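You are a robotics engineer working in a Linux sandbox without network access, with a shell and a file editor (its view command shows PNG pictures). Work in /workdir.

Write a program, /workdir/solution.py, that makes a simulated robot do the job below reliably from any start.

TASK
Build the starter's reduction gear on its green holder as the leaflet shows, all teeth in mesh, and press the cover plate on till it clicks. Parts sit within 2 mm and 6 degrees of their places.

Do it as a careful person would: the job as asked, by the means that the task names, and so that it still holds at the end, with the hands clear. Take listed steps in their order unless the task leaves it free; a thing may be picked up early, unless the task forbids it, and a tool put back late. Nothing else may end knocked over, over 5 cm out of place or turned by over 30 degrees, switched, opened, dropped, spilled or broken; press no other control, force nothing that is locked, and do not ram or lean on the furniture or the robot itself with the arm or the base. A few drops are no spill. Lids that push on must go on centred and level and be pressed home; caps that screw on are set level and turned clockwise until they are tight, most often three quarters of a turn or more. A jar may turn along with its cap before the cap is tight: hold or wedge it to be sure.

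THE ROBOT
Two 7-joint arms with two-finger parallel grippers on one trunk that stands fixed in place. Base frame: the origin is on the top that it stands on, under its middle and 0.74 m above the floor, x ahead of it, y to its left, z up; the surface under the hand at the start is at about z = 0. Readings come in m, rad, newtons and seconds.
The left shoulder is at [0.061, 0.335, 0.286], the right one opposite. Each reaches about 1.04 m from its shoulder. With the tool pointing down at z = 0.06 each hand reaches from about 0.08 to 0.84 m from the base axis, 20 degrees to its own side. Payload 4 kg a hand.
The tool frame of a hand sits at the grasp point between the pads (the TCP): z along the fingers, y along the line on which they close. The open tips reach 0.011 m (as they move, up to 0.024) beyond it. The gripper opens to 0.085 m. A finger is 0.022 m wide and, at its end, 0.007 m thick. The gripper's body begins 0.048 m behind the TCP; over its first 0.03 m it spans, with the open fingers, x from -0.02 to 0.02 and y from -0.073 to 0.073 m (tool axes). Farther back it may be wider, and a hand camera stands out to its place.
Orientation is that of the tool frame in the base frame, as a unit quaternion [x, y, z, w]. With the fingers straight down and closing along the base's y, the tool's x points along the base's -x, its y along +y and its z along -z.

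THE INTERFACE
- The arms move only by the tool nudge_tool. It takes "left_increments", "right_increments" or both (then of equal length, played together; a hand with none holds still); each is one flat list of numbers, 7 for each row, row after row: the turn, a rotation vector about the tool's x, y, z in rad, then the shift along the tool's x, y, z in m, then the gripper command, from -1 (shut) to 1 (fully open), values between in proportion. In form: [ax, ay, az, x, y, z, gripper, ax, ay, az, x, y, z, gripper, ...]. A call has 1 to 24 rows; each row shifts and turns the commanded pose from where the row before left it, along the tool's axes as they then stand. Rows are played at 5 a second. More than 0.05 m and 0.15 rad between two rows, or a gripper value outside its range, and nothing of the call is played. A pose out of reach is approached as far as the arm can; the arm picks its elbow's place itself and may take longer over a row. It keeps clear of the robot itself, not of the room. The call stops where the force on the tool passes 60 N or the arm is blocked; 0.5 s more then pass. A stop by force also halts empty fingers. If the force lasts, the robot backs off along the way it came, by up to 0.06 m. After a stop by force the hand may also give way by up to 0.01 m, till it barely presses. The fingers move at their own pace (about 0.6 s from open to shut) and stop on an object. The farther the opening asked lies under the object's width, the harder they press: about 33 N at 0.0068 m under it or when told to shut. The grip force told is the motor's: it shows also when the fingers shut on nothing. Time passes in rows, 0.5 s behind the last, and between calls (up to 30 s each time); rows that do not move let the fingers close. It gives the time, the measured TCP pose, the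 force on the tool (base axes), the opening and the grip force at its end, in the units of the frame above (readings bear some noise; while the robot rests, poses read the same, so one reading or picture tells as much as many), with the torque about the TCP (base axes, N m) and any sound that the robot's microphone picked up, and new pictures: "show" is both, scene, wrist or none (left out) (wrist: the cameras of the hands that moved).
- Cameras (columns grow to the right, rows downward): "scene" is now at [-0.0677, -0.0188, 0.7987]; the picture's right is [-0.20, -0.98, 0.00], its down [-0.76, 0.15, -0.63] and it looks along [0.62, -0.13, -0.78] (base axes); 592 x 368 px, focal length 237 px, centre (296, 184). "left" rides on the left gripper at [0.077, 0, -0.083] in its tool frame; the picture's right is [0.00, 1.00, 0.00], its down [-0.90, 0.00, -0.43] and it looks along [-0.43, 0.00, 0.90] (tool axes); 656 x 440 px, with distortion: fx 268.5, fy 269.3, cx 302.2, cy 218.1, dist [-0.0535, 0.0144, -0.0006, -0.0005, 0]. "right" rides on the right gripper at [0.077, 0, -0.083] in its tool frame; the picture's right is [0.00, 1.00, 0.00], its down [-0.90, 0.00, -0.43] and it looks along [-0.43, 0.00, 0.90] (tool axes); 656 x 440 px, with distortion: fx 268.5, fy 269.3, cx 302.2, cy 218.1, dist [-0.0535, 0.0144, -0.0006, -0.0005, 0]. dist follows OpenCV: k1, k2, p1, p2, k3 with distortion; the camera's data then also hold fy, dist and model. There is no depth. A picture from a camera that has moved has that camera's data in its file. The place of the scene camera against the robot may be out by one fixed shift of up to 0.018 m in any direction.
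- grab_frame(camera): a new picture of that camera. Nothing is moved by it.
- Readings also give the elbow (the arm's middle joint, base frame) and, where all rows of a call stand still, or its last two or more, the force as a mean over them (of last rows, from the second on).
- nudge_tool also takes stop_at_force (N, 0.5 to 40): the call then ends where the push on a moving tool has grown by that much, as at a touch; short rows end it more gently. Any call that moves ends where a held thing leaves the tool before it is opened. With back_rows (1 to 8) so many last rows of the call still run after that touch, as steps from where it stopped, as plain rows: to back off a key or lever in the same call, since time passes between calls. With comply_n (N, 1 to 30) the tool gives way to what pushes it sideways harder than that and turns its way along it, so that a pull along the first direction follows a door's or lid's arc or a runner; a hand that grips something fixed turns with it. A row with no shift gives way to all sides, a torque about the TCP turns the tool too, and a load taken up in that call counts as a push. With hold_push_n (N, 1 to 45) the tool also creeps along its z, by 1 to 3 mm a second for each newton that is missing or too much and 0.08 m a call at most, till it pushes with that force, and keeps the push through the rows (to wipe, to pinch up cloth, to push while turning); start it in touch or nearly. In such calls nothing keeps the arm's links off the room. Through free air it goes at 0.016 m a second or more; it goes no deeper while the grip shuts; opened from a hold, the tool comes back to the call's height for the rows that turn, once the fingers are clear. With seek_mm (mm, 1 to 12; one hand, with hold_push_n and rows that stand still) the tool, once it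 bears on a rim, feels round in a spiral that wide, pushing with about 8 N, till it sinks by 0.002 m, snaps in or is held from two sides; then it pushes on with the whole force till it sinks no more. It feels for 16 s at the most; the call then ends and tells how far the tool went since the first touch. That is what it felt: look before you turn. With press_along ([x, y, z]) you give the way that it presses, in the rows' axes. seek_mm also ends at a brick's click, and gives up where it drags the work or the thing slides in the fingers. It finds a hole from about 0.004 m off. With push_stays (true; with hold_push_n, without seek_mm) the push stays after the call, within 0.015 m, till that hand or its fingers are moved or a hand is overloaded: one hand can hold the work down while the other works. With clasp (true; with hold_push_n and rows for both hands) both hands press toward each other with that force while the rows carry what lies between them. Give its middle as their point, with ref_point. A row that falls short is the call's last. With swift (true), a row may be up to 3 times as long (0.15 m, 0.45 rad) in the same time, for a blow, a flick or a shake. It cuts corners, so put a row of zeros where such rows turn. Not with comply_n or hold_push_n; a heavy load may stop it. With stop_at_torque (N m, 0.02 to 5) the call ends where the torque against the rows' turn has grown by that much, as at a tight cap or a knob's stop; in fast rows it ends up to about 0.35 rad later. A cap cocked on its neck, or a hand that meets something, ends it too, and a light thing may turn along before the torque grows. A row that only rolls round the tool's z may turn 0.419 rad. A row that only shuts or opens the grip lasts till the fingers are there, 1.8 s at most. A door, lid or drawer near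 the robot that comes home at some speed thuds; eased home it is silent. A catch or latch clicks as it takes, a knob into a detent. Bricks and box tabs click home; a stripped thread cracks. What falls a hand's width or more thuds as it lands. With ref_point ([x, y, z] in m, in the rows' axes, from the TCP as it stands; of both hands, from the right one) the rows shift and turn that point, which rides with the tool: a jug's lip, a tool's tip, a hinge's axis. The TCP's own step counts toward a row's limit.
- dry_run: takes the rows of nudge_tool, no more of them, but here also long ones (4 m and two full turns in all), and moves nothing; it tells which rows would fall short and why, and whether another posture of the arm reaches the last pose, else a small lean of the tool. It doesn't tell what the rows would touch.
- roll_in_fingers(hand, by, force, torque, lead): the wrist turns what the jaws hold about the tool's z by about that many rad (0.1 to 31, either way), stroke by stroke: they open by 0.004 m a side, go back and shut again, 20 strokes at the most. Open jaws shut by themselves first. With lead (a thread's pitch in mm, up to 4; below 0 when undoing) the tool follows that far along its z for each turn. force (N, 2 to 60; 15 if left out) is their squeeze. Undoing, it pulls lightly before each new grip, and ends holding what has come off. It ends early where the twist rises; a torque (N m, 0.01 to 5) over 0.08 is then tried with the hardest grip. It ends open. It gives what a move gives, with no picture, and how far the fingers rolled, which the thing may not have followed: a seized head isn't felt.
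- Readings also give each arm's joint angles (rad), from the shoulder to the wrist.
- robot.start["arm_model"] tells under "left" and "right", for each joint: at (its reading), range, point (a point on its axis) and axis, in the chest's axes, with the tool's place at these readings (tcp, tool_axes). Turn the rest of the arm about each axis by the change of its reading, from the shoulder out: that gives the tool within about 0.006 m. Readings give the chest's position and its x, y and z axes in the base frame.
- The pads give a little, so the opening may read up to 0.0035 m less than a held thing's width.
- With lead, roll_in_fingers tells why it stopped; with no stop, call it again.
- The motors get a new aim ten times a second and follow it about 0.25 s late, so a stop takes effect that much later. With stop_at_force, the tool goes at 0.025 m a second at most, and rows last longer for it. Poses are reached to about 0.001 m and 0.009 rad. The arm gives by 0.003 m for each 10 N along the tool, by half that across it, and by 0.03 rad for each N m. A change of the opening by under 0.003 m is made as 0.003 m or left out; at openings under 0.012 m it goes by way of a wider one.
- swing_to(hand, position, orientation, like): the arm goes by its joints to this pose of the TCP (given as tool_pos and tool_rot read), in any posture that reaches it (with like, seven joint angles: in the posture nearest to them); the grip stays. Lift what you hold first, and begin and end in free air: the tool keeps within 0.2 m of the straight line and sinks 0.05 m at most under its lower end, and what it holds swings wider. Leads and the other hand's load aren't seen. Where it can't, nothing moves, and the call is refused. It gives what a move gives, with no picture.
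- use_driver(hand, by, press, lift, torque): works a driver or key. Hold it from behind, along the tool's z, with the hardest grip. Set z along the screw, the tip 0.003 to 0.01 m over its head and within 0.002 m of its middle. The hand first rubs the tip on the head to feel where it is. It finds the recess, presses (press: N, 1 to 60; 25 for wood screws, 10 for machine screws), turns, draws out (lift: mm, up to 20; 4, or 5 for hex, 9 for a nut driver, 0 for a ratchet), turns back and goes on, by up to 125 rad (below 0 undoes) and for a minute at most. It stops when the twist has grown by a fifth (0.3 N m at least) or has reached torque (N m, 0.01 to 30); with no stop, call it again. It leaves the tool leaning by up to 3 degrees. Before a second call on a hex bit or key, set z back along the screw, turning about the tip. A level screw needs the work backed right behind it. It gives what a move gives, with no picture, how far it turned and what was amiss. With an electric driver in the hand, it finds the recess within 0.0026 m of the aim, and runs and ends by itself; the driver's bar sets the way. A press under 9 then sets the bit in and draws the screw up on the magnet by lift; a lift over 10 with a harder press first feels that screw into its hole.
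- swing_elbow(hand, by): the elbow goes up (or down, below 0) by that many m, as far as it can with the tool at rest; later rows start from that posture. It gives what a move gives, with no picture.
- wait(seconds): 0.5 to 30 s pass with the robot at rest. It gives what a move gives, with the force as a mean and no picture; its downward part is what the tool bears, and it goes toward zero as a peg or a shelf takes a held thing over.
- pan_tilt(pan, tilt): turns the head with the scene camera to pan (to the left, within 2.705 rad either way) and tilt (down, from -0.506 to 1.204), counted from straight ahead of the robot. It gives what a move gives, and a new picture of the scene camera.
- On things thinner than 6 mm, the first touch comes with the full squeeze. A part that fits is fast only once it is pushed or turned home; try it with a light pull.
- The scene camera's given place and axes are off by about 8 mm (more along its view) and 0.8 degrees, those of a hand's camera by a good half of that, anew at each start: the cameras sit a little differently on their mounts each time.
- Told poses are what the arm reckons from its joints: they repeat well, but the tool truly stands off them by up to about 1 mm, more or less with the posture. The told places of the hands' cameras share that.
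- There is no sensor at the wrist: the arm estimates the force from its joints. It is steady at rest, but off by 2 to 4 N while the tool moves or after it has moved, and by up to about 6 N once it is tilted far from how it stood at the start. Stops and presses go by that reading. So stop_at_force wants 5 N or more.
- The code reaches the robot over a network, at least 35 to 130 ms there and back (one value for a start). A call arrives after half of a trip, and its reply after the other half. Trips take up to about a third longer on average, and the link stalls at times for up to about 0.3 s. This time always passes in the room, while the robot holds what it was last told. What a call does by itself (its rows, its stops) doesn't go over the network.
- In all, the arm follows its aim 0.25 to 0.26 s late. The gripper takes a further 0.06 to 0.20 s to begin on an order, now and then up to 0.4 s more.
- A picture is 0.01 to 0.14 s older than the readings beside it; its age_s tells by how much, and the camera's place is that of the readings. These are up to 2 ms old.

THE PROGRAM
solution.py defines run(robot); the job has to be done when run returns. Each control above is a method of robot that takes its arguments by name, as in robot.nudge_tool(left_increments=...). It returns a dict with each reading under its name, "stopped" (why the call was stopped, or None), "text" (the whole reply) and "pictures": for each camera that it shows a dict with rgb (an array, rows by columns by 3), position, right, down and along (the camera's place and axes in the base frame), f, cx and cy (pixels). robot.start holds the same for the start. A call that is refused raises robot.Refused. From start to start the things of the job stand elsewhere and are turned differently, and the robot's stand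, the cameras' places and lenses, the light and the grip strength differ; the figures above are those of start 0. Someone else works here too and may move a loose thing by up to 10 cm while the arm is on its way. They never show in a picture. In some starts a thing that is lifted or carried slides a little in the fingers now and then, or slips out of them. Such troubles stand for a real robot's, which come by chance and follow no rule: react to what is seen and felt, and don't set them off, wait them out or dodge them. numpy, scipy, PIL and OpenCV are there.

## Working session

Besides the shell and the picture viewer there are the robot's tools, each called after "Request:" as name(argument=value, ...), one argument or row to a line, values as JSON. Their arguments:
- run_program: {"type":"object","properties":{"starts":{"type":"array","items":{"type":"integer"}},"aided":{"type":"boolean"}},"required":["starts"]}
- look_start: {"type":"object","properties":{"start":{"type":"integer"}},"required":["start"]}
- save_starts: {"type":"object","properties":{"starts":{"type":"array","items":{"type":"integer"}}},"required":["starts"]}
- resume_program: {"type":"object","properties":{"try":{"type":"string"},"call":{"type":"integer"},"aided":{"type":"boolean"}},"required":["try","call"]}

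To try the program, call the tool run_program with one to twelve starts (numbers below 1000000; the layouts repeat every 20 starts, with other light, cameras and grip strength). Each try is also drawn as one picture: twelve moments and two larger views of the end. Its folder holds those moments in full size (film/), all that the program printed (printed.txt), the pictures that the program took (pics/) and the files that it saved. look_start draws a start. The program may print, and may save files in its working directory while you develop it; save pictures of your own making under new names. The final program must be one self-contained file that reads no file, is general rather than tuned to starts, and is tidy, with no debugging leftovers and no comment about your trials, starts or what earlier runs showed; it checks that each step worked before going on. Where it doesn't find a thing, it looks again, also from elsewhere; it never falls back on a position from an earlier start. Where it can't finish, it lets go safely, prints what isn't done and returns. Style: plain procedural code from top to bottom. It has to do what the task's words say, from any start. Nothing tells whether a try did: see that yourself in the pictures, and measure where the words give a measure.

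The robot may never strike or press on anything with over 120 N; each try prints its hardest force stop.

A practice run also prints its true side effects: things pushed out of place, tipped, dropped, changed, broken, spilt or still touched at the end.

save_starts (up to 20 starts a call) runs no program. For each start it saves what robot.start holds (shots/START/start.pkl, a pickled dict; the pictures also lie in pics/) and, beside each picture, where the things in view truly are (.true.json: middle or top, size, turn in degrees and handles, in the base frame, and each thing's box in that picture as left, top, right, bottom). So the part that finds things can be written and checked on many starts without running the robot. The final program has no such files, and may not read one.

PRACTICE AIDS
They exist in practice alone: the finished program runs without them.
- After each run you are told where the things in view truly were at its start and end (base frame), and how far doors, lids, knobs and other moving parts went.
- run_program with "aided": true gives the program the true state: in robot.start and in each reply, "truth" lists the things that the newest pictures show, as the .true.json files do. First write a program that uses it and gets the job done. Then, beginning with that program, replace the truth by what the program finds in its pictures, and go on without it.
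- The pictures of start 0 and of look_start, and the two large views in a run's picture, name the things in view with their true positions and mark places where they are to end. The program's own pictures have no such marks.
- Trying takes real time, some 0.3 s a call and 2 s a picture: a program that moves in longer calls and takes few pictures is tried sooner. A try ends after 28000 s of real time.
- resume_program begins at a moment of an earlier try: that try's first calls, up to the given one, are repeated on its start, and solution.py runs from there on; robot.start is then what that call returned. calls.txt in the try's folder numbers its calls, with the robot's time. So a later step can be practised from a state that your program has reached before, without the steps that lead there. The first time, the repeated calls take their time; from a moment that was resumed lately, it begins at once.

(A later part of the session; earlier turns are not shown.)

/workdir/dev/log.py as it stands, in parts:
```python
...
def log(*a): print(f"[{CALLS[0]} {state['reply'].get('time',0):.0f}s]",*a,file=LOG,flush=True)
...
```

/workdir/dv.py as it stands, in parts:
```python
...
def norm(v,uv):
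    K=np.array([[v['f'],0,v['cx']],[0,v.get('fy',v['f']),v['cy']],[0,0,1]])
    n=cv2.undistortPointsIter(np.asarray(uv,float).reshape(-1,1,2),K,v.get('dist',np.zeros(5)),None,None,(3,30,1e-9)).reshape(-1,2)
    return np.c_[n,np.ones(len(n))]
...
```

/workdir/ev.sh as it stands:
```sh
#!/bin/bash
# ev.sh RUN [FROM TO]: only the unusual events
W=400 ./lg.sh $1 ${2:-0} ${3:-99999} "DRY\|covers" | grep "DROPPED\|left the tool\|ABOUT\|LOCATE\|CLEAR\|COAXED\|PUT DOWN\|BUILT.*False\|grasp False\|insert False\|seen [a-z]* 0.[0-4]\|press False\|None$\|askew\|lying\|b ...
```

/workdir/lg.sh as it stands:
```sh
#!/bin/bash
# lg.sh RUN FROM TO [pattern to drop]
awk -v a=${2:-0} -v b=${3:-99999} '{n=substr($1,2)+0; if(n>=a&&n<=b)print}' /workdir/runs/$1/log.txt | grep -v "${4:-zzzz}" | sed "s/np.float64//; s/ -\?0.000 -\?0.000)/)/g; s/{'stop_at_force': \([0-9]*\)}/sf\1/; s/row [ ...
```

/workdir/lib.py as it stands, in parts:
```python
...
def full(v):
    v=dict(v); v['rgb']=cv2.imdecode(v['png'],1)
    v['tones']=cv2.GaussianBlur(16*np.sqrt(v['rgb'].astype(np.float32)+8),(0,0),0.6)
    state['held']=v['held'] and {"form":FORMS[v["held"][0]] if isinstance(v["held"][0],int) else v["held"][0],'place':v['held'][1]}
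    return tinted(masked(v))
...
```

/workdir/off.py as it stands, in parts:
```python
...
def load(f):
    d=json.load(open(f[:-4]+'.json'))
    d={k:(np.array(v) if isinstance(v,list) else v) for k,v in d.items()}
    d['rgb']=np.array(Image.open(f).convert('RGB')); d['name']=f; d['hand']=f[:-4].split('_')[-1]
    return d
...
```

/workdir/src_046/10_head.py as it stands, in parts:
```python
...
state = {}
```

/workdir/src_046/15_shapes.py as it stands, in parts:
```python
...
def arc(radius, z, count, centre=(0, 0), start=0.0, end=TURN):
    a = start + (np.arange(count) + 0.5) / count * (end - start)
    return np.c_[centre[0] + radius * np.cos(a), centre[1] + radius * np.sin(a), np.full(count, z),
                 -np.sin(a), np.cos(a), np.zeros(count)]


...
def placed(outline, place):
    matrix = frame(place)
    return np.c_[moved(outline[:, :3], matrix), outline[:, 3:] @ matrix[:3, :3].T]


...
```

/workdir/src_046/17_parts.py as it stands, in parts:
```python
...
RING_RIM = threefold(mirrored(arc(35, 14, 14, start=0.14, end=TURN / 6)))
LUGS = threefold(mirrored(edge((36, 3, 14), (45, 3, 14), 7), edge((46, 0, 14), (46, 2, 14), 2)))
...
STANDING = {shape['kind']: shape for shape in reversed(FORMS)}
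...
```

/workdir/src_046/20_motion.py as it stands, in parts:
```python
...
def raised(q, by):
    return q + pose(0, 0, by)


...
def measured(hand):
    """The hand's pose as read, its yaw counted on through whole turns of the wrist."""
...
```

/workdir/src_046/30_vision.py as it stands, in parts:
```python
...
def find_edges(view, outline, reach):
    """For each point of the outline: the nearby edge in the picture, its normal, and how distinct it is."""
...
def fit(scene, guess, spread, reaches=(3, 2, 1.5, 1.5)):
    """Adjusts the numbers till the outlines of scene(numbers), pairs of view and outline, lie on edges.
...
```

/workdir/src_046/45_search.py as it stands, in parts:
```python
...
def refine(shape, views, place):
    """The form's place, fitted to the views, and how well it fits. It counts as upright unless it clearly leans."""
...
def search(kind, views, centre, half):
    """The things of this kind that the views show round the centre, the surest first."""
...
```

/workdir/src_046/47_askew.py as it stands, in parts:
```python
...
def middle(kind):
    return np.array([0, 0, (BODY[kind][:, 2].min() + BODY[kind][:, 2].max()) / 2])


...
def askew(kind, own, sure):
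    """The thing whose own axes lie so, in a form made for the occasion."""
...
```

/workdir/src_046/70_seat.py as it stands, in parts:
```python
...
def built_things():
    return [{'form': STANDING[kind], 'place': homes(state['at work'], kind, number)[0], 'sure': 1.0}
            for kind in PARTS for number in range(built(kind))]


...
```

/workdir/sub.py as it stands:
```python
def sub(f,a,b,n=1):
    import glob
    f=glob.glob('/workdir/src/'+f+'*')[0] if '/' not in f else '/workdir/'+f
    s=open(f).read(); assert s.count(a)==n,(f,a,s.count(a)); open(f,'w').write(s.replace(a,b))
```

```bash
cd /workdir && cat > t57.py <<'EOF'
from lib import *
R=pickle.load(open('rings.pkl','rb'))
FULL=arc(35,14,84)
def both(views,place):
    out=[]
    for by in (0,4):
        outline=np.vstack([RING_RIM,placed(LUGS,[0,0,-by])])
        p,s=fit(lambda p:[(v,placed(outline,p)) for v in views],place,[3,3,3,0.1,0.1,0.1])
        out.append((s,p))
    return out
def lugfit(views,place):
    # the lugs' depth under the rim as one more number
    p,s=fit(lambda p:[(v,placed(np.vstack([RING_RIM,placed(LUGS,[0,0,-p[6]])]),p[:6])) for v in views],np.r_[place,2],[3,3,3,0.1,0.1,0.1,4])
    return p,s
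res=[]
for r,n,place,tilt,a,c,H in R:
    state['holder seen by']=H; a,c=full(a),full(c)
    p0,s0=refine(STANDING['ring'],[c],place)
    fl,su=(find_edges(c,placed(LUGS,raised(p0,-by)),1.5)[2].mean() for by in (0,4))
    (s1,p1),(s2,p2)=both([a,c],place); p3,s3=lugfit([a,c],place)
    res.append((tilt>90,su-fl,s2-s1,p3[6],s0))
    if tilt>1 or su-fl>0 or s2-s1>-0.08 or p3[6]>1: print(r,n,tilt,'old %.2f (sure %.2f) | up %.2f down %.2f'%(su-fl,s0,s1,s2),p1[2:],p2[2:],'depth %.1f %.2f'%(p3[6],s3))
res=np.array(res); print(res[res[:,0]==0].max(0),res[res[:,0]==0].mean(0),res[res[:,0]==1].min(0))
EOF
python t57.py
```

```text
040_start41 368 0 old -0.48 (sure 0.85) | up 0.79 down 0.74 [-0.73  0.91  0.    0.  ] [ 0.93  0.91 -0.03  0.07] depth -0.1 0.79
040_start44 274 0 old -0.45 (sure 0.83) | up 0.77 down 0.69 [-1.43  0.57 -0.    0.01] [-1.44  0.57 -0.    0.01] depth -0.3 0.77
040_start47 295 0 old -0.46 (sure 0.86) | up 0.85 down 0.80 [-1.58  1.42 -0.01  0.  ] [-1.88  1.42  0.    0.02] depth -0.0 0.85
040_start51 314 0 old -0.47 (sure 0.86) | up 0.80 down 0.77 [-1.78  1.6  -0.    0.01] [-0.12  1.6   0.07  0.  ] depth 0.1 0.80
041_start53 267 0 old -0.42 (sure 0.84) | up 0.86 down 0.80 [-1.26  1.26 -0.01  0.  ] [-1.62  1.26  0.    0.02] depth -1.0 0.88
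041_start54 334 0 old -0.47 (sure 0.86) | up 0.78 down 0.73 [-1.53  0.09  0.01 -0.  ] [0.84 0.09 0.1  0.01] depth -0.3 0.78
041_start54 364 0 old -0.45 (sure 0.82) | up 0.78 down 0.71 [-1.46  1.55  0.    0.  ] [-1.83  1.55  0.01 -0.02] depth 0.0 0.78
041_start58 450 180 old 0.28 (sure 0.70) | up 0.69 down 0.76 [-1.72  0.19 -0.   -0.02] [-1.54  0.19 -0.01 -0.01] depth 1.1 0.71
041_start59 228 0 old -0.41 (sure 0.86) | up 0.86 down 0.78 [-1.26  0.79 -0.01 -0.  ] [-1.53  0.79 -0.   -0.01] depth -0.7 0.87
041_start61 351 0 old -0.43 (sure 0.87) | up 0.81 down 0.76 [-1.72  0.91  0.02 -0.  ] [0.56 0.91 0.1  0.  ] depth -0.3 0.81
041_start63 531 0 old -0.55 (sure 0.81) | up 0.77 down 0.70 [-0.67  1.16  0.   -0.  ] [ 0.62  1.16 -0.04 -0.06] depth 0.1 0.77
041_start63 551 0 old -0.50 (sure 0.86) | up 0.75 down 0.70 [-1.12  1.05  0.    0.  ] [-1.25  1.05  0.01  0.01] depth -0.6 0.77
041_start63 572 0 old -0.41 (sure 0.82) | up 0.73 down 0.68 [-1.36  1.05 -0.01 -0.02] [ 0.76  1.06 -0.04 -0.08] depth -0.3 0.73
042_start58 456 180 old 0.12 (sure 0.71) | up 0.75 down 0.82 [-1.13  0.19  0.    0.01] [-1.04  0.19  0.    0.  ] depth 0.8 0.78
043_start67 259 0 old -0.41 (sure 0.83) | up 0.77 down 0.72 [-0.95  1.42  0.01 -0.  ] [ 1.46  1.42  0.1  -0.01] depth -0.3 0.77
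043_start69 283 0 old -0.41 (sure 0.86) | up 0.81 down 0.73 [-1.    0.89  0.01 -0.  ] [-0.92  0.89  0.01  0.  ] depth -0.1 0.81
043_start76 395 180 old 0.11 (sure 0.75) | up 0.72 down 0.79 [-1.62  0.17  0.01 -0.01] [-1.64  0.18  0.01 -0.  ] depth 3.7 0.79
043_start76 462 0 old -0.41 (sure 0.86) | up 0.81 down 0.75 [-0.72  0.86 -0.01 -0.  ] [ 1.51  0.86 -0.05 -0.07] depth -0.5 0.81
043_start78 248 180 old 0.13 (sure 0.73) | up 0.78 down 0.84 [-1.62  1.17  0.01  0.01] [-1.56  1.17  0.    0.01] depth 0.8 0.79
043_start78 281 0 old -0.44 (sure 0.85) | up 0.87 down 0.79 [-1.23  1.01 -0.    0.01] [-1.56  1.01  0.01 -0.01] depth -0.9 0.89
045_start208 361 0 old -0.37 (sure 0.84) | up 0.74 down 0.68 [-1.69  1.04 -0.   -0.  ] [ 0.07  1.04 -0.04  0.06] depth 0.1 0.74
045_start214 358 0 old -0.46 (sure 0.85) | up 0.82 down 0.74 [-1.53  0.09  0.01  0.  ] [ 0.81  0.09  0.09 -0.  ] depth -0.2 0.82
045_start214 433 0 old -0.48 (sure 0.86) | up 0.82 down 0.76 [-1.34  1.15  0.    0.  ] [ 0.57  1.14 -0.05  0.08] depth -0.0 0.82
045_start215 544 0 old -0.44 (sure 0.88) | up 0.81 down 0.74 [-1.17  0.27  0.01 -0.02] [ 0.46  0.27 -0.05  0.08] depth 0.2 0.81
046_start233 294 0 old -0.45 (sure 0.86) | up 0.80 down 0.72 [-1.03  1.15  0.01 -0.  ] [-1.07  1.15  0.01 -0.01] depth -0.4 0.81
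046_start235 376 0 old -0.53 (sure 0.84) | up 0.78 down 0.73 [-1.45  0.26 -0.01  0.01] [ 0.21  0.26 -0.05 -0.06] depth 0.1 0.78
046_start236 254 0 old -0.40 (sure 0.82) | up 0.86 down 0.78 [-1.58  1.34  0.01  0.  ] [-2.04  1.34 -0.02  0.  ] depth -1.2 0.88
046_start237 321 0 old -0.38 (sure 0.83) | up 0.79 down 0.72 [-1.18  0.39 -0.01  0.  ] [-1.5   0.39  0.   -0.01] depth -1.1 0.80
046_start238 256 0 old -0.42 (sure 0.84) | up 0.81 down 0.73 [-1.01  1.22  0.   -0.01] [-1.36  1.22  0.01  0.01] depth -1.0 0.82
046_start238 285 180 old 0.18 (sure 0.71) | up 0.75 down 0.83 [-0.66  1.44  0.   -0.  ] [-0.6   1.44  0.   -0.  ] depth 3.5 0.84
046_start239 335 174 old -0.05 (sure 0.44) | up 0.50 down 0.54 [-1.8   0.56  0.03 -0.06] [ 0.99  0.56  0.02 -0.04] depth 1.2 0.53
046_start241 289 0 old -0.45 (sure 0.84) | up 0.78 down 0.72 [-1.51  0.91  0.01 -0.  ] [0.82 0.91 0.09 0.  ] depth -0.3 0.78
046_start241 310 0 old -0.43 (sure 0.83) | up 0.76 down 0.73 [-1.24  0.92 -0.01 -0.01] [ 1.1   0.92 -0.05 -0.08] depth -0.4 0.76
046_start242 248 0 old -0.47 (sure 0.82) | up 0.82 down 0.75 [-0.91  1.57 -0.    0.  ] [-0.95  1.57 -0.    0.  ] depth -0.4 0.82
[ 0.   -0.36 -0.03  0.52  0.88] [ 0.   -0.44 -0.08 -0.4   0.85] [ 1.   -0.05  0.04  0.78  0.44]
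```

```bash
cd /workdir && cat > ed12.py <<'EOF'
from sub import sub
sub('45','''    return sunk > flush + 0.1''','''    return sunk > flush - 0.2''')
sub('70','''    down = abs(measured(hand)[2] - q[2]) < 1.5
''','''    down = -2.8 < measured(hand)[2] - q[2] < 1.5
''')
sub('47','''def agreement(kind, views, fields, centres, turns, every):''','''def is_built_in(kind, centres):
    """Which of the centres lie close to that of such a part that is in the gear already."""
    done = [thing['place'][:3] + middle(kind) for thing in built_things() if thing['form']['kind'] == kind]
    return (np.linalg.norm(centres[..., None, :] - np.reshape(done, (-1, 3)), axis=-1) < 6).any(axis=-1)


def agreement(kind, views, fields, centres, turns, every):''')
sub('47','''    total = 0
    for thing in (thing for thing in built_things() if thing['form']['kind'] == kind):
        total = total - 9 * (np.linalg.norm(centres - thing['place'][:3] - middle(kind), axis=1) < 6)
''','''    total = -9 * is_built_in(kind, centres)
''')
sub('47','''    return askew(kind, own, sure * min(1, scores.max()))''','''    return askew(kind, own, 0.0 if is_built_in(kind, place[:3]) else sure * min(1, scores.max()))''')
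EOF
python ed12.py; W=170 ./ev.sh 046_start235 | tail -n 70
```

```text
[218] DROPPED damper seat (335 31 143 | -1.490) w 0.0
[226] LOCATE damper 0.12 [337.79 79.71 100 ] tilt 91 TRUE []
[226] CLEAR False
[231] ABOUT (335 31 143 | -1.490) damper(316,-145)0.88 damper(257,500)0.66 damper(356,178)0.81 damper(430,-28)0.70 suspects (461,261)0.73 (436,279)0.69
[296] revisit damper (430 -27 -0 | 1.735) -> (damper-lying, (432 -25 -0 | 0.222), (0.83))
[297] choose damper-lying (right, (432 -25 26 | -1.348), 2, 14.2, 26.2, deep 5.0)
[316] PUT DOWN None
[322] choose damper-lying (left, (180 239 26 | 3.142 -0.800 0.000), 1, 16.2, 28.2, deep 2.0)
[324] revisit damper-lying (166 239 -0 | 0.000) -> (damper-lying, (167 240 -0 | 0.004), (0.91))
[325] choose damper-lying (left, (180 240 26 | 3.145 -0.800 0.000), 1, 16.2, 28.2, deep 2.0)
[342] PUT DOWN None
[388] DROPPED ring seat (306 273 135 | 2.576) w 62.4
[395] ABOUT (306 273 135 | 2.576) ring(286,360)0.85 suspects 
[548] play move l (341 33 142 | 1.152) w 16 SLIP
[556] LOCATE planet 0.11 [368 77.26 81 ] tilt 61 TRUE []
[556] CLEAR False
[561] ABOUT (341 33 142 | 1.152) planet(335,-210)0.99 planet(519,-233)0.98 planet(308,-16)0.94 planet-lying(449,259)0.53 suspects 
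[672] play move l (414 197 161 | 3.142) w 3 SLIP
[679] ABOUT (414 197 161 | 3.142) sun-lying(420,220)0.48 suspects 
[680] choose sun-lying (left, (420 241 90 | 4.682 -0.800 0.000), 0, 11.7, 23.7, deep 2.2)
[682] revisit sun-lying (420 219 63 | 1.540) -> (sun-lying, (415 218 63 | 1.587), (0.63))
[683] choose sun-lying (left, (414 240 90 | 4.729 -0.800 0.000), 0, 11.7, 23.7, deep 2.2)
[707] press False 
[719] LOCATE sun 0.62 [356.78 59.03 96.43] tilt 9 TRUE [([0.357, 0.059, 0.098], 10)]
[720] choose sun-askew (right, (355 53 132 | -0.491 0.016 0.143), 1, (11.7), np.float64(21.2), deep 5.9)
[736] PUT DOWN [166.62 149.74 17.62]
[742] ABOUT (166 149 17 | ) suspects (167,150)0.64
[750] LOCATE sun 0.27 [342.88 56.94 93.35] tilt 28 TRUE []
[750] CLEAR False
[755] ABOUT (359 60 164 | 3.993) sun-lying(156,155)0.66 suspects (167,150)0.64
[756] choose sun-lying (right, (136 165 26 | -0.491 -0.800 0.000), 0, 11.7, 23.7, deep 2.2)
[758] revisit sun-lying (156 154 -0 | 2.651) -> None
[764] ABOUT (156 154 -0 | 2.651) sun-lying(173,151)0.46 suspects (167,150)0.49
[765] choose sun-lying (right, (181 149 27 | -0.254), 2, 11.7, 23.7, deep 5.0)
[767] revisit sun-lying (173 151 -0 | 6.030) -> None
[773] ABOUT (173 151 -0 | 6.030) suspects (166,149)0.33
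[779] LOCATE sun 0.55 [167.22 149.61 16.86] tilt 1 TRUE [([0.167, 0.15, 0.021], 0)]
[780] choose sun-askew (right, (165 151 52 | -1.058 -0.165 0.017), 1, (11.7), np.float64(21.6), deep 6.0)
[796] PUT DOWN [241.52 210. 17 ]
[802] ABOUT (241 210 17 | ) sun(359,142)0.51 suspects (242,210)0.66
[805] revisit sun (359 141 -0 | 0.000) -> None
[811] ABOUT (359 141 -0 | 0.000) sun(273,191)0.58 sun-lying(230,217)0.55 suspects (242,210)0.66
[814] revisit sun (273 191 -0 | 0.000) -> None
[820] ABOUT (273 191 -0 | 0.000) sun-lying(230,217)0.55 sun(369,137)0.49 suspects (242,210)0.66
[821] choose sun-lying (right, (222 222 27 | -0.553), 2, 11.7, 23.7, deep 5.0)
[823] revisit sun-lying (229 217 -0 | 2.588) -> None
[829] ABOUT (229 217 -0 | 2.588) sun(357,144)0.51 suspects (242,210)0.52
[832] revisit sun (356 143 -0 | 0.000) -> None
[838] ABOUT (356 143 -0 | 0.000) sun(273,192)0.58 suspects (242,210)0.52 (224,221)0.48
[841] revisit sun (273 191 -0 | 0.000) -> None
[847] ABOUT (273 191 -0 | 0.000) suspects (238,212)0.49
[853] LOCATE sun 0.62 [241.39 210.26 15 ] tilt 1 TRUE [([0.241, 0.21, 0.021], 0)]
[854] choose sun-askew (right, (243 212 52 | -2.099 0.036 -0.023), 1, (11.7), np.float64(21.5), deep 5.8)
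[870] PUT DOWN [167.21 -60.08 17.68]
[875] ABOUT (167 -60 17 | ) suspects (167,-60)0.65
[885] LOCATE sun 0.37 [162.61 -56.22 16.76] tilt 15 TRUE [([0.168, -0.06, 0.021], 0)]
[886] choose sun-askew (left, (171 -64 51 | 2.273 -0.396 0.044), 1, (11.7), np.float64(20.9), deep 5.9)
[903] PUT DOWN [ 167.38 -150.11 18.46]
[908] ABOUT (167 -150 18 | ) sun-lying(150,-131)0.51 suspects 
[909] choose sun-lying (left, (143 -124 28 | 2.362), 2, 11.7, 23.7, deep 5.0)
[911] revisit sun-lying (150 -131 0 | 2.362) -> (sun-lying, (151 -131 0 | 2.352), (0.65))
[912] choose sun-lying (left, (145 -125 28 | 2.352), 2, 11.7, 23.7, deep 5.0)
[928] PUT DOWN None
[929] choose sun-lying (left, (251 -194 27 | 2.356 0.800 0.000), 0, 11.7, 23.7, deep 2.2)
[931] revisit sun-lying (267 -210 0 | 2.356) -> (sun-lying, (267 -210 0 | 2.388), (0.81))
[932] choose sun-lying (left, (251 -195 27 | 2.388 0.800 0.000), 0, 11.7, 23.7, deep 2.2)
[978] DROPPED cover seat (387 -67 154 | 1.830) w 23.9
[986] LOCATE cover 0.02 [423.07 -32.77 131.07] tilt 124 TRUE []
[986] CLEAR False
[991] ABOUT (387 -67 154 | 1.830) cover(409,-157)0.76 suspects 
```

```bash
cd /workdir && W=190 ./lg.sh 046_start241 55 120 'DRY' | cut -c1-170; W=190 ./lg.sh 046_start239 149 190 'DRY' | cut -c1-170
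```

```text
[61] choose case (right, (175.3 152.6 56.9 | -3.363), 0, 8.0, 20.0, deep 11.0)
[64] revisit case (183.5 189.4 -0.6 | 4.191) -> (case, (184.1 189.1 -0.6 | 4.193), (0.91))
[65] choose case (right, (175.6 225.9 56.9 | -2.914), 0, 8.0, 20.0, deep 11.0)
[68] play move r (175.5 225.9 81.5 | -2.915 -0.000 0.004) e (-0.1 -0.0 -0.4 | -0.001 -0.000 0.004) F [-0.9, 0.8, 0.8] w 19.5 sf12  
[68] refine 1 (-0.1 0.2 0.2 | -0.000) 0.78
[68] refine 2 (-0.1 0.1 0.1 | 0.001) 0.84
[69] play move r (176.0 225.8 57.1 | -2.915 -0.000 0.004) e (0.5 -0.2 0.1 | -0.002 -0.000 0.004) F [-0.1, 0.0, -1.1] w 19.5 sf9  
[72] grasp True w 8.1 (0.4 37.8 -56.6 | 0.824)
[76] play move r (328.3 -65.0 116.5 | -0.823 -0.001 0.018) e (-0.7 0.5 11.2 | -0.001 -0.001 0.018) F [0.1, -0.6, -0.4] w 8.1 sf6  TOUCH
[77] play move r (328.5 -65.2 114.5 | -0.819 -0.002 0.005) e (-0.5 0.3 9.2 | 0.003 -0.002 0.005) F [-0.2, -0.7, -2.0] w 8.1 sf6  TOUCH
[78] play bear_down r (323.7 -66.4 108.2 | -0.839 0.002 0.078) e (-4.8 -1.2 -6.3 | -0.020 0.004 0.073) F [-0.3, -0.5, -0.7] w 8.1 {hold_push_n: 8, seek_mm: 3}  it sank an
[81] play move r (328.6 -65.3 114.6 | -0.823 0.001 -0.003) e (-0.4 0.2 9.3 | -0.001 0.001 -0.003) F [1.4, 1.1, -2.0] w 8.1 sf6  TOUCH
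[82] play move r (328.7 -65.4 114.6 | -0.823 0.003 -0.003) e (-0.3 0.1 9.3 | -0.001 0.003 -0.003) F [0.9, 1.2, -2.3] w 8.1 sf6  TOUCH
[83] play bear_down r (323.1 -66.1 106.9 | -0.846 -0.004 0.088) e (-5.6 -0.7 -7.7 | -0.023 -0.007 0.091) F [0.0, 0.8, 0.4] w 8.1 {hold_push_n: 8, seek_mm: 4}  it sank and
[84] insert True (-5.9 -0.6 3.1 | -0.022 -0.006 0.088)
[88] play move r (357.0 -39.4 120.1 | -0.845 0.001 0.002) e (0.1 0.6 0.5 | 0.001 0.001 0.002) F [1.1, 2.6, 1.2] w 70.5 sf8  
[89] play move r (358.2 -36.7 117.1 | -0.840 0.002 0.014) e (1.3 3.3 13.5 | 0.005 0.002 0.014) F [0.1, 2.3, 2.0] w 70.5 sf7  TOUCH
[90] play bear_down r (358.3 -35.7 115.8 | -0.845 0.001 0.013) e (0.1 1.0 -1.3 | -0.004 -0.001 -0.002) F [-2.5, 0.5, 12.0] w 71.1 {hold_push_n: 12}  
[91] play bear_down r (360.2 -33.1 111.4 | -0.843 0.008 0.033) e (1.9 2.6 -4.4 | 0.002 0.007 0.021) F [0.3, 5.9, 13.0] w 74.1 {hold_push_n: 25}  
[93] play move r (358.2 -36.2 127.0 | -0.843 0.007 0.015) e (-2.0 -3.1 -8.0 | -0.000 -0.002 -0.019) F [-1.0, 1.1, -0.3] w 70.5 {}  the held thing left the tool; the comma
[93] press False                            
[101] gear [0. 0. 0. 0.] pin 0.000
[101] LOCATE case 0.49 [354.35 -37.58  77.38] tilt 12 TRUE [([0.361, -0.038, 0.078], 12)]
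[102] choose case-askew (right, (346.8 -70.6 117.7 | -3.175 0.103 0.117), 1, (8.0), np.float64(21.8), deep 9.3)
[105] play move r (347.0 -68.1 140.9 | -3.174 0.106 0.117) e (0.0 -0.2 0.0 | 0.001 0.004 -0.001) F [0.3, 2.0, 1.4] w 21.9 sf12  
[106] play move r (347.0 -70.4 118.2 | -3.174 0.104 0.117) e (0.2 0.2 0.5 | 0.001 0.002 -0.001) F [1.2, 2.0, 2.2] w 21.9 sf9  
[109] grasp True w 8.1 (6.8 -46.9 -114.5 | -3.096 0.103 0.121)
[113] play move r (167.1 131.3 64.5 | -3.144 -0.058 0.002) e (-0.0 -0.6 -0.1 | -0.002 -0.002 0.002) F [0.1, 0.4, -0.6] w 8.1 sf9  
[114] play move r (167.4 132.1 59.5 | -3.144 -0.060 -0.002) e (0.3 0.2 1.9 | -0.002 -0.004 -0.002) F [-1.5, -1.0, 2.8] w 8.1 sf6  
[118] PUT DOWN [168.26 169.96  25.87]
[149] ABOUT (164.1 72.3 49.2 | ) case(178,51)0.92  suspects 
[150] choose case (right, (189.7 87.4 56.8 | -0.311), 0, 8.0, 20.0, deep 11.0)
[152] revisit case (178.1 51.4 -0.7 | 1.260) -> (case, (177.9 51.9 -0.7 | 1.259), (0.92))
[153] choose case (right, (189.5 87.8 56.7 | -0.311), 0, 8.0, 20.0, deep 11.0)
[156] play move r (189.7 87.7 81.9 | -0.307 0.002 -0.000) e (0.2 -0.1 0.2 | 0.004 0.002 -0.000) F [0.6, -1.0, 2.7] w 20.0 sf12  
[156] refine 1 (0.2 0.1 -0.0 | 0.000) 0.95
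[156] refine 2 (0.1 0.1 0.0 | -0.000) 0.92
[157] play move r (189.7 87.7 57.0 | -0.315 0.002 -0.000) e (0.1 -0.2 0.2 | -0.004 0.002 -0.000) F [-0.2, 0.0, 2.3] w 19.7 sf9  
[160] grasp True w 8.1 (-0.2 -37.8 -57.6 | 1.571 0.000 -0.002)
[167] play move r (394.3 9.2 105.3 | -1.568 -0.000 0.003) e (0.2 0.3 -0.6 | 0.001 -0.002 0.003) F [-1.0, 0.5, -1.2] w 8.1 sf6  
[167] insert True (0.2 0.3 0.9 | 0.001 -0.002 0.003)
[171] play move r (356.3 9.0 119.1 | -1.568 0.001 -0.004) e (-0.0 -0.2 -0.1 | 0.001 0.001 -0.004) F [-0.4, -2.5, 1.8] w 70.5 sf8  
[172] play move r (357.5 9.9 110.2 | -1.568 0.001 -0.001) e (1.2 0.7 7.0 | 0.001 0.001 -0.001) F [-0.7, 1.1, 5.3] w 61.2 sf7  TOUCH
[173] play bear_down r (357.4 10.2 108.6 | -1.568 0.000 -0.003) e (-0.1 0.3 -1.6 | 0.000 -0.001 -0.001) F [-3.7, -3.4, 12.5] w 67.6 {hold_push_n: 12}  
[175] play move r (357.2 9.5 126.7 | -1.568 0.007 -0.004) e (-0.2 -0.7 -8.3 | -0.000 0.007 -0.001) F [-0.9, -0.7, 0.0] w 69.9 {}  the held thing left the tool; the comman
[175] press True                                                                               
[177] gear [0.29 0.08 0.   0.  ] pin 0.000
[177] seen case 1.00
[177] BUILT case True real 792
[184] choose carrier (right, (465.1 130.6 80.0 | -3.006), 0, 51.6, 63.6, deep 4.5)
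[186] revisit carrier (465.1 130.6 0.7 | 0.136) -> (carrier, (466.6 131.6 -0.7 | 0.121), (0.83))
[187] choose carrier (right, (466.6 131.6 78.6 | -3.020), 0, 51.6, 63.6, deep 4.5)
[190] play move r (466.4 131.8 97.3 | -3.021) e (-0.2 0.2 0.2 | -0.001) F [-0.5, 0.8, 0.8] w 64.1 sf12  
[190] refine 1 (0.6 -0.1 0.2 | 0.003) 0.73
[190] refine 2 (0.1 -0.1 -0.4 | 0.001) 0.74
```

```bash
cd /workdir && cat > t58.py <<'EOF'
import glob,re,sys,numpy as np,collections
S=collections.defaultdict(list)
for d in sorted(sum([glob.glob(f'runs/{p}_*') for p in sys.argv[1:]],[])):
    try: L=open(d+'/log.txt').read().replace('np.float64','').replace('np.float32','').split('\n')
    except: continue
    cur=None; want=None; ins=0
    for l in L:
        n=l.split()[0][1:] if l else ''
        m=re.search(r' seen (\w+) ([\d.]+)',l)
        if m: S['seen '+m.group(1)].append((float(m.group(2)),d[5:],n))
        m=re.search(r'revisit ([\w-]+) .*-> \(.([\w-]+).*\(([\d.]+)\)\)',l)
        if m: cur=m.group(2); S['revisit '+cur].append((float(m.group(3)),d[5:],n))
        m=re.search(r'revisit ([\w-]+) .*-> None',l)
        if m: S['revisit-none '+m.group(1)].append((0,d[5:],n))
        m=re.search(r'refine 1 .* \(?([\d.]+)\)?$',l)
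        if m: S['close '+str(cur)].append((float(m.group(1)),d[5:],n))
        m=re.search(r'choose ([\w-]+) \(.*\), (\d), \(?([\d.]+)',l)
        if m: want=(m.group(1),float(m.group(3)))
        m=re.search(r' grasp (\w+) w ([\d.]+)',l)
        if m and m.group(1)=='True': S['width '+want[0]+' %.0f'%want[1]].append((round(float(m.group(2))-want[1],1),d[5:],n))
        if m and m.group(1)=='False': S['grasp-false '+want[0]].append((0,d[5:],n))
        if 'seek_mm' in l: S['seek '+str(cur)].append((0,d[5:],n))
        if ' insert False' in l: S['insert-false '+str(cur)].append((0,d[5:],n))
for k in sorted(S):
    v=sorted(S[k]); a=np.array([x[0] for x in v])
    if 'askew' in k and 'width' in k: continue
    print(f'{k:26s} n={len(v):3d}', 'min %.2f med %.2f max %.2f'%(a.min(),np.median(a),a.max()) if a.any() else '', ' '.join(f'{x[1].replace("_start",":")}@{x[2]}'+(f'={x[0]}' if x[0] else '') for x in v[:(3 if a.any() else 7)]))
EOF
python t58.py 043 045 046
```

```text
Traceback (most recent call last):
  File "/workdir/t58.py", line 20, in <module>
    if m and m.group(1)=='True': S['width '+want[0]+' %.0f'%want[1]].append((round(float(m.group(2))-want[1],1),d[5:],n))
                                            ~~~~^^^
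TypeError: 'NoneType' object is not subscriptable
```

```bash
cd /workdir && sed -i 's/choose (\[\\w-\]+) \\(.\*\\), (\\d), /choose ([\\w-]+) \\(.*\\)., (\\d), /' t58.py && grep -n choose t58.py && python t58.py 043 045 046
```

```text
17:        m=re.search(r'choose ([\w-]+) \(.*\)., (\d), \(?([\d.]+)',l)
close bush                 n=118 min 0.20 med 0.79 max 0.96 043:71@435=0.2 043:78@317=0.64 046:234@362=0.67
close bush-lying           n=  8 min 0.67 med 0.75 max 0.87 043:70@355=0.67 043:70@374=0.72 045:208@484=0.72
close carrier              n= 38 min 0.07 med 0.75 max 0.83 046:232@102=0.07 043:69@142=0.45 043:67@101=0.57
close carrier-lying        n= 32 min 0.36 med 0.56 max 0.62 043:71@181=0.36 046:237@127=0.4 046:237@100=0.45
close case                 n= 55 min 0.08 med 0.90 max 0.95 045:216@137=0.08 046:241@68=0.78 046:234@85=0.8
close cover                n= 46 min 0.51 med 0.79 max 0.86 043:72@844=0.51 045:214@791=0.52 046:240@637=0.57
close damper               n=116 min 0.15 med 0.88 max 0.97 043:92@169=0.15 045:215@296=0.64 046:238@160=0.65
close damper-blank         n=  3 min 0.21 med 0.52 max 0.80 046:233@219=0.21 043:72@330=0.52 045:215@468=0.8
close damper-lying         n= 19 min 0.09 med 0.86 max 0.95 045:216@463=0.09 045:205@399=0.16 045:208@192=0.26
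close planet               n=114 min 0.10 med 0.73 max 0.98 043:83@409=0.1 046:243@427=0.43 046:233@891=0.44
close ring                 n= 50 min 0.45 med 0.84 max 0.88 046:239@339=0.45 046:238@289=0.71 043:78@252=0.73
close sun                  n= 33 min 0.67 med 0.79 max 0.88 046:238@584=0.67 046:238@557=0.69 046:236@583=0.7
close sun-lying            n= 23 min 0.48 med 0.61 max 0.77 045:208@873=0.48 045:215@921=0.48 046:235@915=0.48
grasp-false bush           n=  1  043:71@437
grasp-false carrier        n=  1  046:232@104
grasp-false carrier-askew  n=  4  043:71@126 045:201@448 045:201@531 045:201@635
grasp-false carrier-lying  n=  1  043:71@183
grasp-false case           n=  1  045:216@139
grasp-false case-askew     n=  3  045:201@124 045:201@186 045:212@478
grasp-false damper         n=  1  043:92@171
grasp-false damper-askew   n=  6  045:216@386 045:216@497 045:216@593 045:216@606 045:216@703 045:216@724
grasp-false damper-blank   n=  1  046:233@221
grasp-false damper-lying   n=  3  045:205@401 045:208@194 045:216@465
grasp-false planet         n=  1  043:83@411
grasp-false ring           n=  3  043:76@401 043:78@254 046:238@291
grasp-false sun-askew      n=  4  045:205@1011 045:205@1029 045:205@932 045:208@708
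grasp-false sun-lying      n= 11  045:208@757 045:208@771 045:208@785 045:208@799 045:215@924 045:215@933 045:215@945
insert-false carrier-lying n=  1  046:237@150
insert-false case          n=  1  043:69@91
revisit bush               n=120 min 0.79 med 0.94 max 0.99 046:234@357=0.79 043:98@340=0.83 045:213@415=0.84
revisit bush-lying         n=  8 min 0.71 med 0.84 max 0.90 045:208@480=0.71 045:213@462=0.79 045:208@501=0.82
revisit carrier            n= 38 min 0.72 med 0.81 max 0.89 045:205@94=0.72 045:214@227=0.75 043:72@123=0.76
revisit carrier-lying      n= 39 min 0.56 med 0.73 max 0.86 045:201@512=0.56 046:237@123=0.66 045:201@428=0.67
revisit case               n= 57 min 0.86 med 0.93 max 0.97 043:72@64=0.86 045:214@90=0.87 045:214@63=0.88
revisit cover              n= 46 min 0.63 med 0.80 max 0.89 043:78@598=0.63 043:78@580=0.66 043:71@735=0.7
revisit damper             n=119 min 0.64 med 0.82 max 0.92 043:76@154=0.64 045:214@290=0.65 045:216@295=0.65
revisit damper-blank       n=  3 min 0.57 med 0.68 max 0.88 046:233@215=0.57 043:72@325=0.68 045:215@464=0.88
revisit damper-lying       n= 22 min 0.60 med 0.83 max 0.92 045:208@188=0.6 045:208@196=0.63 045:205@403=0.65
revisit planet             n=117 min 0.56 med 0.89 max 0.99 043:70@466=0.56 043:92@551=0.58 043:72@641=0.61
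revisit ring               n= 50 min 0.66 med 0.91 max 0.94 046:239@335=0.66 043:76@395=0.84 046:238@285=0.84
revisit sun                n= 33 min 0.75 med 0.85 max 0.91 043:70@547=0.75 043:67@650=0.76 045:213@607=0.8
revisit sun-lying          n= 34 min 0.55 med 0.65 max 0.82 045:208@868=0.55 045:215@926=0.56 045:215@1034=0.57
revisit-none bush          n=  1  045:215@646
revisit-none bush-lying    n=  4  045:215@653 045:215@662 045:215@672 045:215@681
revisit-none carrier       n=  3  045:201@312 046:232@106 046:237@162
revisit-none carrier-lying n=  5  045:201@377 045:201@610 045:201@616 045:208@90 046:235@169
revisit-none case          n=  1  045:212@428
revisit-none cover         n=  2  045:215@1091 045:215@1099
revisit-none damper        n=  4  045:215@284 045:215@358 046:236@211 046:240@236
revisit-none damper-blank  n=  2  045:216@358 045:216@366
revisit-none damper-lying  n=  3  045:216@325 045:216@350 045:216@468
revisit-none sun           n=  4  046:235@805 046:235@814 046:235@832 046:235@841
revisit-none sun-lying     n= 11  043:70@574 043:70@583 043:76@777 043:76@785 045:213@681 045:215@947 045:218@522
seek carrier-lying         n=  3  046:237@137 046:237@143 046:237@149
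seek case                  n=  9  043:69@76 043:69@84 043:69@90 043:76@79 046:232@78 046:235@76 046:237@77
seek cover                 n=  1  043:72@854
seek damper                n=  1  045:103@144
seek sun                   n= 12  043:67@665 043:69@569 043:72@794 043:78@561 043:82@603 043:83@596 043:92@683
seek sun-lying             n=  6  043:70@674 045:213@752 045:214@740 046:235@697 046:235@947 046:236@660
seen bush                  n= 93 min 1.00 med 1.00 max 1.00 043:67@330=1.0 043:67@380=1.0 043:67@535=1.0
seen carrier               n= 33 min 1.00 med 1.00 max 1.00 043:67@148=1.0 043:69@159=1.0 043:70@114=1.0
seen case                  n= 35 min 1.00 med 1.00 max 1.00 043:67@88=1.0 043:69@126=1.0 043:70@84=1.0
seen cover                 n= 31 min 0.16 med 1.00 max 1.00 043:72@868=0.16 043:67@715=1.0 043:69@648=1.0
seen damper                n= 98 min 0.85 med 1.00 max 1.00 046:234@221=0.85 046:243@180=0.91 046:242@205=0.94
seen planet                n= 93 min 0.83 med 1.00 max 1.00 043:70@538=0.83 043:67@570=1.0 043:67@604=1.0
seen ring                  n= 31 min 1.00 med 1.00 max 1.00 043:67@280=1.0 043:69@307=1.0 043:70@253=1.0
seen sun                   n= 30 min 0.71 med 1.00 max 1.00 045:215@1055=0.71 043:67@675=1.0 043:69@579=1.0
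width bush 11              n=118 min -7.80 med -0.20 max -0.10 043:71@455=-7.8 043:69@355=-7.5 043:76@501=-7.5
width bush-lying 11        n=  8 min -7.40 med -0.20 max -0.20 043:70@359=-7.4 043:82@432=-0.3 043:82@453=-0.3
width carrier 52           n= 37 min -7.00 med 0.30 max 0.60 046:234@119=-7.0 043:72@131 043:76@111
width carrier-lying 52     n= 32 min -0.10 med 0.10 max 0.30 046:235@185=-0.1 043:71@193 045:201@333
width case 8               n= 55 min -8.00 med 0.00 max 0.20 043:98@67=-8.0 045:201@71=-8.0 045:212@70=-8.0
width cover 32             n= 46 min -8.40 med -0.05 max 0.10 045:215@1150=-8.4 046:233@962=-8.4 046:236@688=-8.1
width damper 16            n= 12 min -0.30 med -0.20 max 0.20 043:70@161=-0.3 043:70@192=-0.3 043:71@228=-0.3
width damper 8             n=103 min -8.20 med 0.20 max 0.40 043:69@176=-8.2 043:82@262=-8.2 043:83@160=-8.2
width damper-blank 15      n=  2 min -1.60 med -0.40 max 0.80 043:72@334=-1.6 045:215@472=0.8
width damper-lying 14      n=  5 min -0.70 med -0.50 max -0.20 046:235@304=-0.7 043:72@356=-0.6 045:205@284=-0.5
width damper-lying 16      n= 13 min -9.10 med -0.20 max 0.20 045:215@453=-9.1 043:76@297=-0.3 043:76@324=-0.3
width planet 24            n=114 min -8.50 med 0.10 max 0.30 046:234@402=-8.5 046:232@469=-8.4 043:72@595=-8.3
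width ring 70              n= 47 min -8.00 med 0.10 max 0.30 046:236@262=-8.0 043:70@222=-7.9 043:79@286
width sun 12               n= 33 min -7.80 med 0.00 max 0.40 046:235@672=-7.8 043:78@555=-0.2 045:103@517=-0.2
width sun-lying 12         n= 21 min -0.20 med -0.10 max 0.30 046:236@654=-0.2 043:70@647=-0.1 043:76@835=-0.1
```

```bash
cd /workdir && W=175 ./lg.sh 046_start237 90 215 'DRY' | grep -v "sf12\|refine"; W=175 ./lg.sh 043_start72 845 905 'DRY' | grep -v "sf12\|refine"
```

```text
[94] choose carrier-lying (right, (271.6 132.1 37.6 | -0.757 -0.600 -0.000), 0, 51.6, 63.6, deep 8.0)
[96] revisit carrier-lying (282.3 122.0 -0.8 | 2.385) -> (carrier-lying, (284.0 120.8 -1.0 | 2.358), (0.69))
[97] choose carrier-lying (right, (273.6 131.2 37.4 | -0.783 -0.600 0.000), 0, 51.6, 63.6, deep 8.0)
[101] play move r (273.4 131.2 38.0 | -0.780 -0.596 0.001) e (-0.1 0.2 0.2 | 0.000 0.004 0.001) F [-2.5, -0.6, -1.1] w 64.4 sf9  
[104] grasp True w 51.7 (-9.3 0.0 -40.3 | -3.142 -0.596 0.000)
[107] DROPPED carrier seat (346.9 29.1 175.2 | -0.717 0.396 0.000) w 44.0
[115] gear [ 0.17  0.2  -0.   -0.01] pin 0.000
[115] LOCATE carrier 0.24 [284.05  33.45  22.44] tilt 72 TRUE [([0.284, 0.033, 0.021], 79)]
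[115] CLEAR False
[120] ABOUT (346.9 29.1 175.2 | -0.717 0.396 0.000) carrier-lying(271,39)0.56  suspects 
[121] choose carrier-lying (right, (256.4 47.8 36.7 | -0.505 -0.800 0.000), 0, 51.6, 63.6, deep 8.0)
[123] revisit carrier-lying (271.5 39.5 -0.7 | 2.637) -> (carrier-lying, (276.6 37.0 -0.6 | 2.651), (0.66))
[124] choose carrier-lying (right, (261.4 45.1 36.8 | -0.490 -0.800 0.000), 0, 51.6, 63.6, deep 8.0)
[128] play move r (261.2 46.0 36.2 | -0.490 -0.802 0.002) e (-0.0 0.7 -0.3 | 0.002 -0.002 0.002) F [0.1, -2.9, -0.4] w 63.9 sf9  
[131] grasp True w 51.7 (-14.6 0.0 -38.5 | 3.142 -0.805 0.000)
[135] play move r (365.1 3.8 138.9 | -0.699 0.443 -0.003) e (0.8 -0.6 23.0 | -0.001 -0.002 -0.003) F [-1.6, 1.3, 2.8] w 51.7 sf6  TOUCH
[136] play move r (364.3 3.9 138.9 | -0.697 0.445 -0.003) e (0.0 -0.5 23.0 | 0.001 -0.000 -0.003) F [-1.8, 0.5, 1.2] w 51.7 sf6  TOUCH
[137] play bear_down r (367.9 3.3 131.2 | -0.699 0.449 0.002) e (3.6 -0.6 -7.7 | -0.002 0.004 0.005) F [-1.6, 0.7, -0.2] w 51.7 {hold_push_n: 8, seek_mm: 3}  it sank and bears
[141] play move r (364.7 4.3 138.4 | -0.703 0.445 -0.006) e (0.4 -0.1 22.5 | -0.004 -0.001 -0.006) F [-0.9, 0.5, 1.8] w 51.7 sf6  TOUCH
[142] play move r (365.6 4.4 138.2 | -0.700 0.447 -0.004) e (1.3 -0.0 22.3 | -0.002 0.002 -0.004) F [-2.5, -0.9, 2.5] w 51.7 sf6  TOUCH
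[143] play bear_down r (372.7 -0.1 126.6 | -0.708 0.467 -0.000) e (7.1 -4.5 -11.6 | -0.008 0.020 0.004) F [-1.5, 0.0, 2.2] w 51.7 {hold_push_n: 8, seek_mm: 4}  it sank and bea
[147] play move r (364.7 3.4 147.2 | -0.700 0.446 -0.002) e (0.4 -1.0 31.3 | -0.002 0.001 -0.002) F [0.7, -2.0, 2.6] w 51.7 sf6  TOUCH
[148] play move r (364.3 3.7 147.7 | -0.699 0.445 0.001) e (0.0 -0.7 31.8 | -0.001 -0.000 0.001) F [0.1, -1.1, 0.8] w 51.7 sf6  TOUCH
[149] play bear_down r (379.0 -7.3 123.3 | -0.685 0.562 -0.005) e (14.7 -11.0 -24.4 | 0.014 0.117 -0.006) F [-1.0, -0.6, 1.1] w 51.7 {hold_push_n: 8, seek_mm: 5}  it sank and 
[150] insert False (14.9 -11.8 59.6 | 0.013 0.119 -0.006)
[154] play move r (198.1 213.5 78.5 | -0.786 0.445 -0.006) e (-0.2 0.1 0.1 | -0.001 -0.000 -0.006) F [-2.3, 1.0, -0.2] w 51.7 sf9  
[155] play move r (198.3 213.8 71.3 | -0.786 0.445 -0.006) e (0.0 0.4 -0.1 | -0.001 -0.000 -0.006) F [-1.8, 0.0, 0.2] w 51.7 sf6  
[159] PUT DOWN None
[160] choose carrier (right, (192.0 219.7 78.5 | -0.785), 0, 51.6, 63.6, deep 4.5)
[162] revisit carrier (192.0 219.7 -0.8 | 2.356) -> None
[166] ABOUT (192.0 219.7 -0.8 | 2.356)   suspects (204,185)0.81
[172] LOCATE carrier 0.58 [196.95 196.11  34.55] tilt 138 TRUE [([0.196, 0.197, 0.037], 137)]
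[173] choose carrier-askew (right, (199.3 193.3 55.9 | -0.970 0.953 -0.025), 1, (11.7), np.float64(25.3), deep 8.8)
[177] play move r (199.4 193.6 55.8 | -0.978 0.955 -0.030) e (0.1 0.3 -0.1 | -0.008 0.002 -0.005) F [-1.3, 0.9, 2.3] w 24.8 sf9  
[180] grasp True w 12.1 (44.1 0.5 -35.9 | 1.185 -0.500 -0.843)
[186] play move r (245.3 219.8 39.9 | 0.003 -0.902 -0.001) e (-0.1 -0.0 0.3 | 0.003 -0.002 -0.001) F [0.1, -2.9, -1.1] w 12.1 sf9  
[187] play move r (245.1 220.2 35.1 | 0.004 -0.904 -0.004) e (-0.3 0.4 2.5 | 0.004 -0.004 -0.004) F [-0.4, -3.2, 2.1] w 12.1 sf6  
[191] PUT DOWN [277.38 220.28  55.22]
[196] ABOUT (277.4 220.3 55.2 | ) carrier-lying(267,212)0.62  suspects 
[197] choose carrier-lying (right, (281.3 209.4 37.5 | -0.180 0.600 -0.000), 0, 51.6, 63.6, deep 8.0)
[199] revisit carrier-lying (266.8 212.1 -0.9 | 6.103) -> (carrier-lying, (266.8 212.4 -1.2 | 6.107), (0.68))
[200] choose carrier-lying (right, (281.3 209.8 37.2 | -0.176 0.600 -0.000), 0, 51.6, 63.6, deep 8.0)
[204] play move r (281.4 209.8 37.1 | -0.165 0.599 -0.005) e (0.3 0.2 -0.1 | -0.004 -0.001 -0.005) F [-3.5, 1.7, 2.2] w 63.2 sf9  
[207] grasp True w 51.7 (9.3 0.0 -39.7 | -0.000 -0.599 0.000)
[211] play move r (346.8 13.7 115.4 | -0.350 -0.649 -0.001) e (-0.7 -0.1 -0.3 | -0.001 0.001 -0.001) F [0.5, -1.9, -2.5] w 51.7 sf6  
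[211] insert True (-0.7 -0.1 34.5 | -0.001 0.001 -0.001)
[215] play move r (357.2 10.5 111.8 | -0.350 -0.002 0.002) e (-0.3 0.4 -0.7 | -0.000 -0.002 0.002) F [-2.3, -0.9, 1.6] w 0.0 sf8  
[845] play move l (286.9 -123.5 31.1 | 1.739 0.004 -0.001) e (0.3 0.3 0.3 | -0.006 0.004 -0.001) F [-1.2, -0.1, 0.9] w 44.4 sf9  
[848] grasp True w 32.0 (0.7 0.0 -31.0 | -1.745 0.001 0.003)
[852] play move l (257.3 -41.4 144.6 | 1.718) e (0.2 -0.5 17.1 | 0.001 -0.003 -0.000) F [-2.5, -3.0, 1.0] w 32.0 sf6  TOUCH
[853] play move l (257.4 -41.4 144.4 | 1.718) e (0.3 -0.5 16.9 | 0.001 -0.003 -0.000) F [-2.0, -3.1, 0.8] w 32.0 sf6  TOUCH
[854] play bear_down l (259.2 -40.3 119.1 | 1.718 -0.002 0.001) e (1.8 1.1 -25.3 | -0.000 -0.002 0.001) F [-0.9, -2.3, -0.1] w 32.0 {hold_push_n: 8, seek_mm: 3}  it sank and b
[855] insert True (2.0 0.1 5.7 | 0.001 -0.005 0.001)
[859] play move l (257.2 -40.3 139.9 | 1.718 -0.002 0.001) e (0.2 -0.0 -1.0 | 0.000 -0.002 0.001) F [-1.4, -3.0, 1.8] w 18.0 sf8  
[860] play move l (257.3 -40.2 130.6 | 1.719 -0.002 0.001) e (0.3 0.1 5.7 | 0.001 -0.002 0.001) F [-1.5, -1.8, 3.1] w 18.0 sf7  TOUCH
[861] play bear_down l (257.8 -41.2 129.3 | 1.719 0.006 -0.002) e (0.5 -1.0 -1.3 | -0.000 0.007 -0.004) F [-2.1, 1.1, 15.3] w 18.0 {hold_push_n: 15}  
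[862] play bear_down l (257.8 -41.2 129.3 | 1.719 0.006 -0.002) e (0.0 0.0 0.0 | 0.000) F [-3.5, 3.7, 25.4] w 18.4 {hold_push_n: 25}  
[863] play bear_down l (258.1 -41.2 129.2 | 1.719 0.006 0.000) e (0.3 0.0 -0.1 | 0.000 -0.000 0.003) F [-4.8, 6.5, 36.0] w 18.8 {hold_push_n: 35}  
[864] play bear_down l (258.1 -41.4 129.3 | 1.718 0.007 -0.001) e (0.0 -0.2 0.1 | -0.001 0.002 -0.001) F [-6.4, 7.9, 44.4] w 16.4 {hold_push_n: 45}  
[866] play move l (257.7 -40.7 129.5 | 1.719 0.002 -0.001) e (-0.4 0.7 -19.8 | 0.001 -0.006 -0.000) F [-1.1, -2.1, 3.0] w 17.6 {}  the held thing left the tool; the commanded 
[866] press True                                         
[868] gear [ 0.02  0.02  0.   -0.  ] pin -0.727
[868] seen cover 0.16
[876] gear [ 0.13 -0.05 -0.   -0.  ] pin -0.727
[876] LOCATE cover 0.64 [258.88 -42.24  97.39] tilt 1 TRUE [([0.259, -0.042, 0.099], 0)]
[877] choose cover-askew (left, (260.0 -41.3 117.8 | 3.731 -0.017 0.009), 1, (32.0), np.float64(45.9), deep 9.1)
[881] play move l (260.2 -41.1 117.9 | 3.730 -0.018 0.005) e (0.2 0.2 0.1 | -0.001 -0.001 -0.004) F [-2.8, -1.8, 1.1] w 46.0 sf9  
[884] grasp True w 32.0 (-0.5 -0.9 -118.6 | 2.552 -0.010 0.018)
[888] play move l (176.2 -213.2 32.9 | 3.142 -0.038 0.002) e (0.5 0.4 0.2 | -0.000 -0.000 0.002) F [-1.9, -1.3, -0.3] w 32.0 sf9  
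[889] play move l (175.4 -213.4 26.5 | 3.142 -0.036 0.002) e (-0.3 0.2 0.8 | -0.000 0.002 0.002) F [-1.9, -0.9, 1.1] w 32.0 sf6  
[893] PUT DOWN [ 173.52 -213.55    2.65]
[898] ABOUT (173.5 -213.6 2.7 | ) cover(173,-213)0.80  suspects 
[904] gear [-0.04  0.04 -0.   -0.  ] pin -0.727
[904] LOCATE cover 0.06 [ 226.48 -131.95  100.1 ] tilt 64 TRUE []
[904] CLEAR False
```

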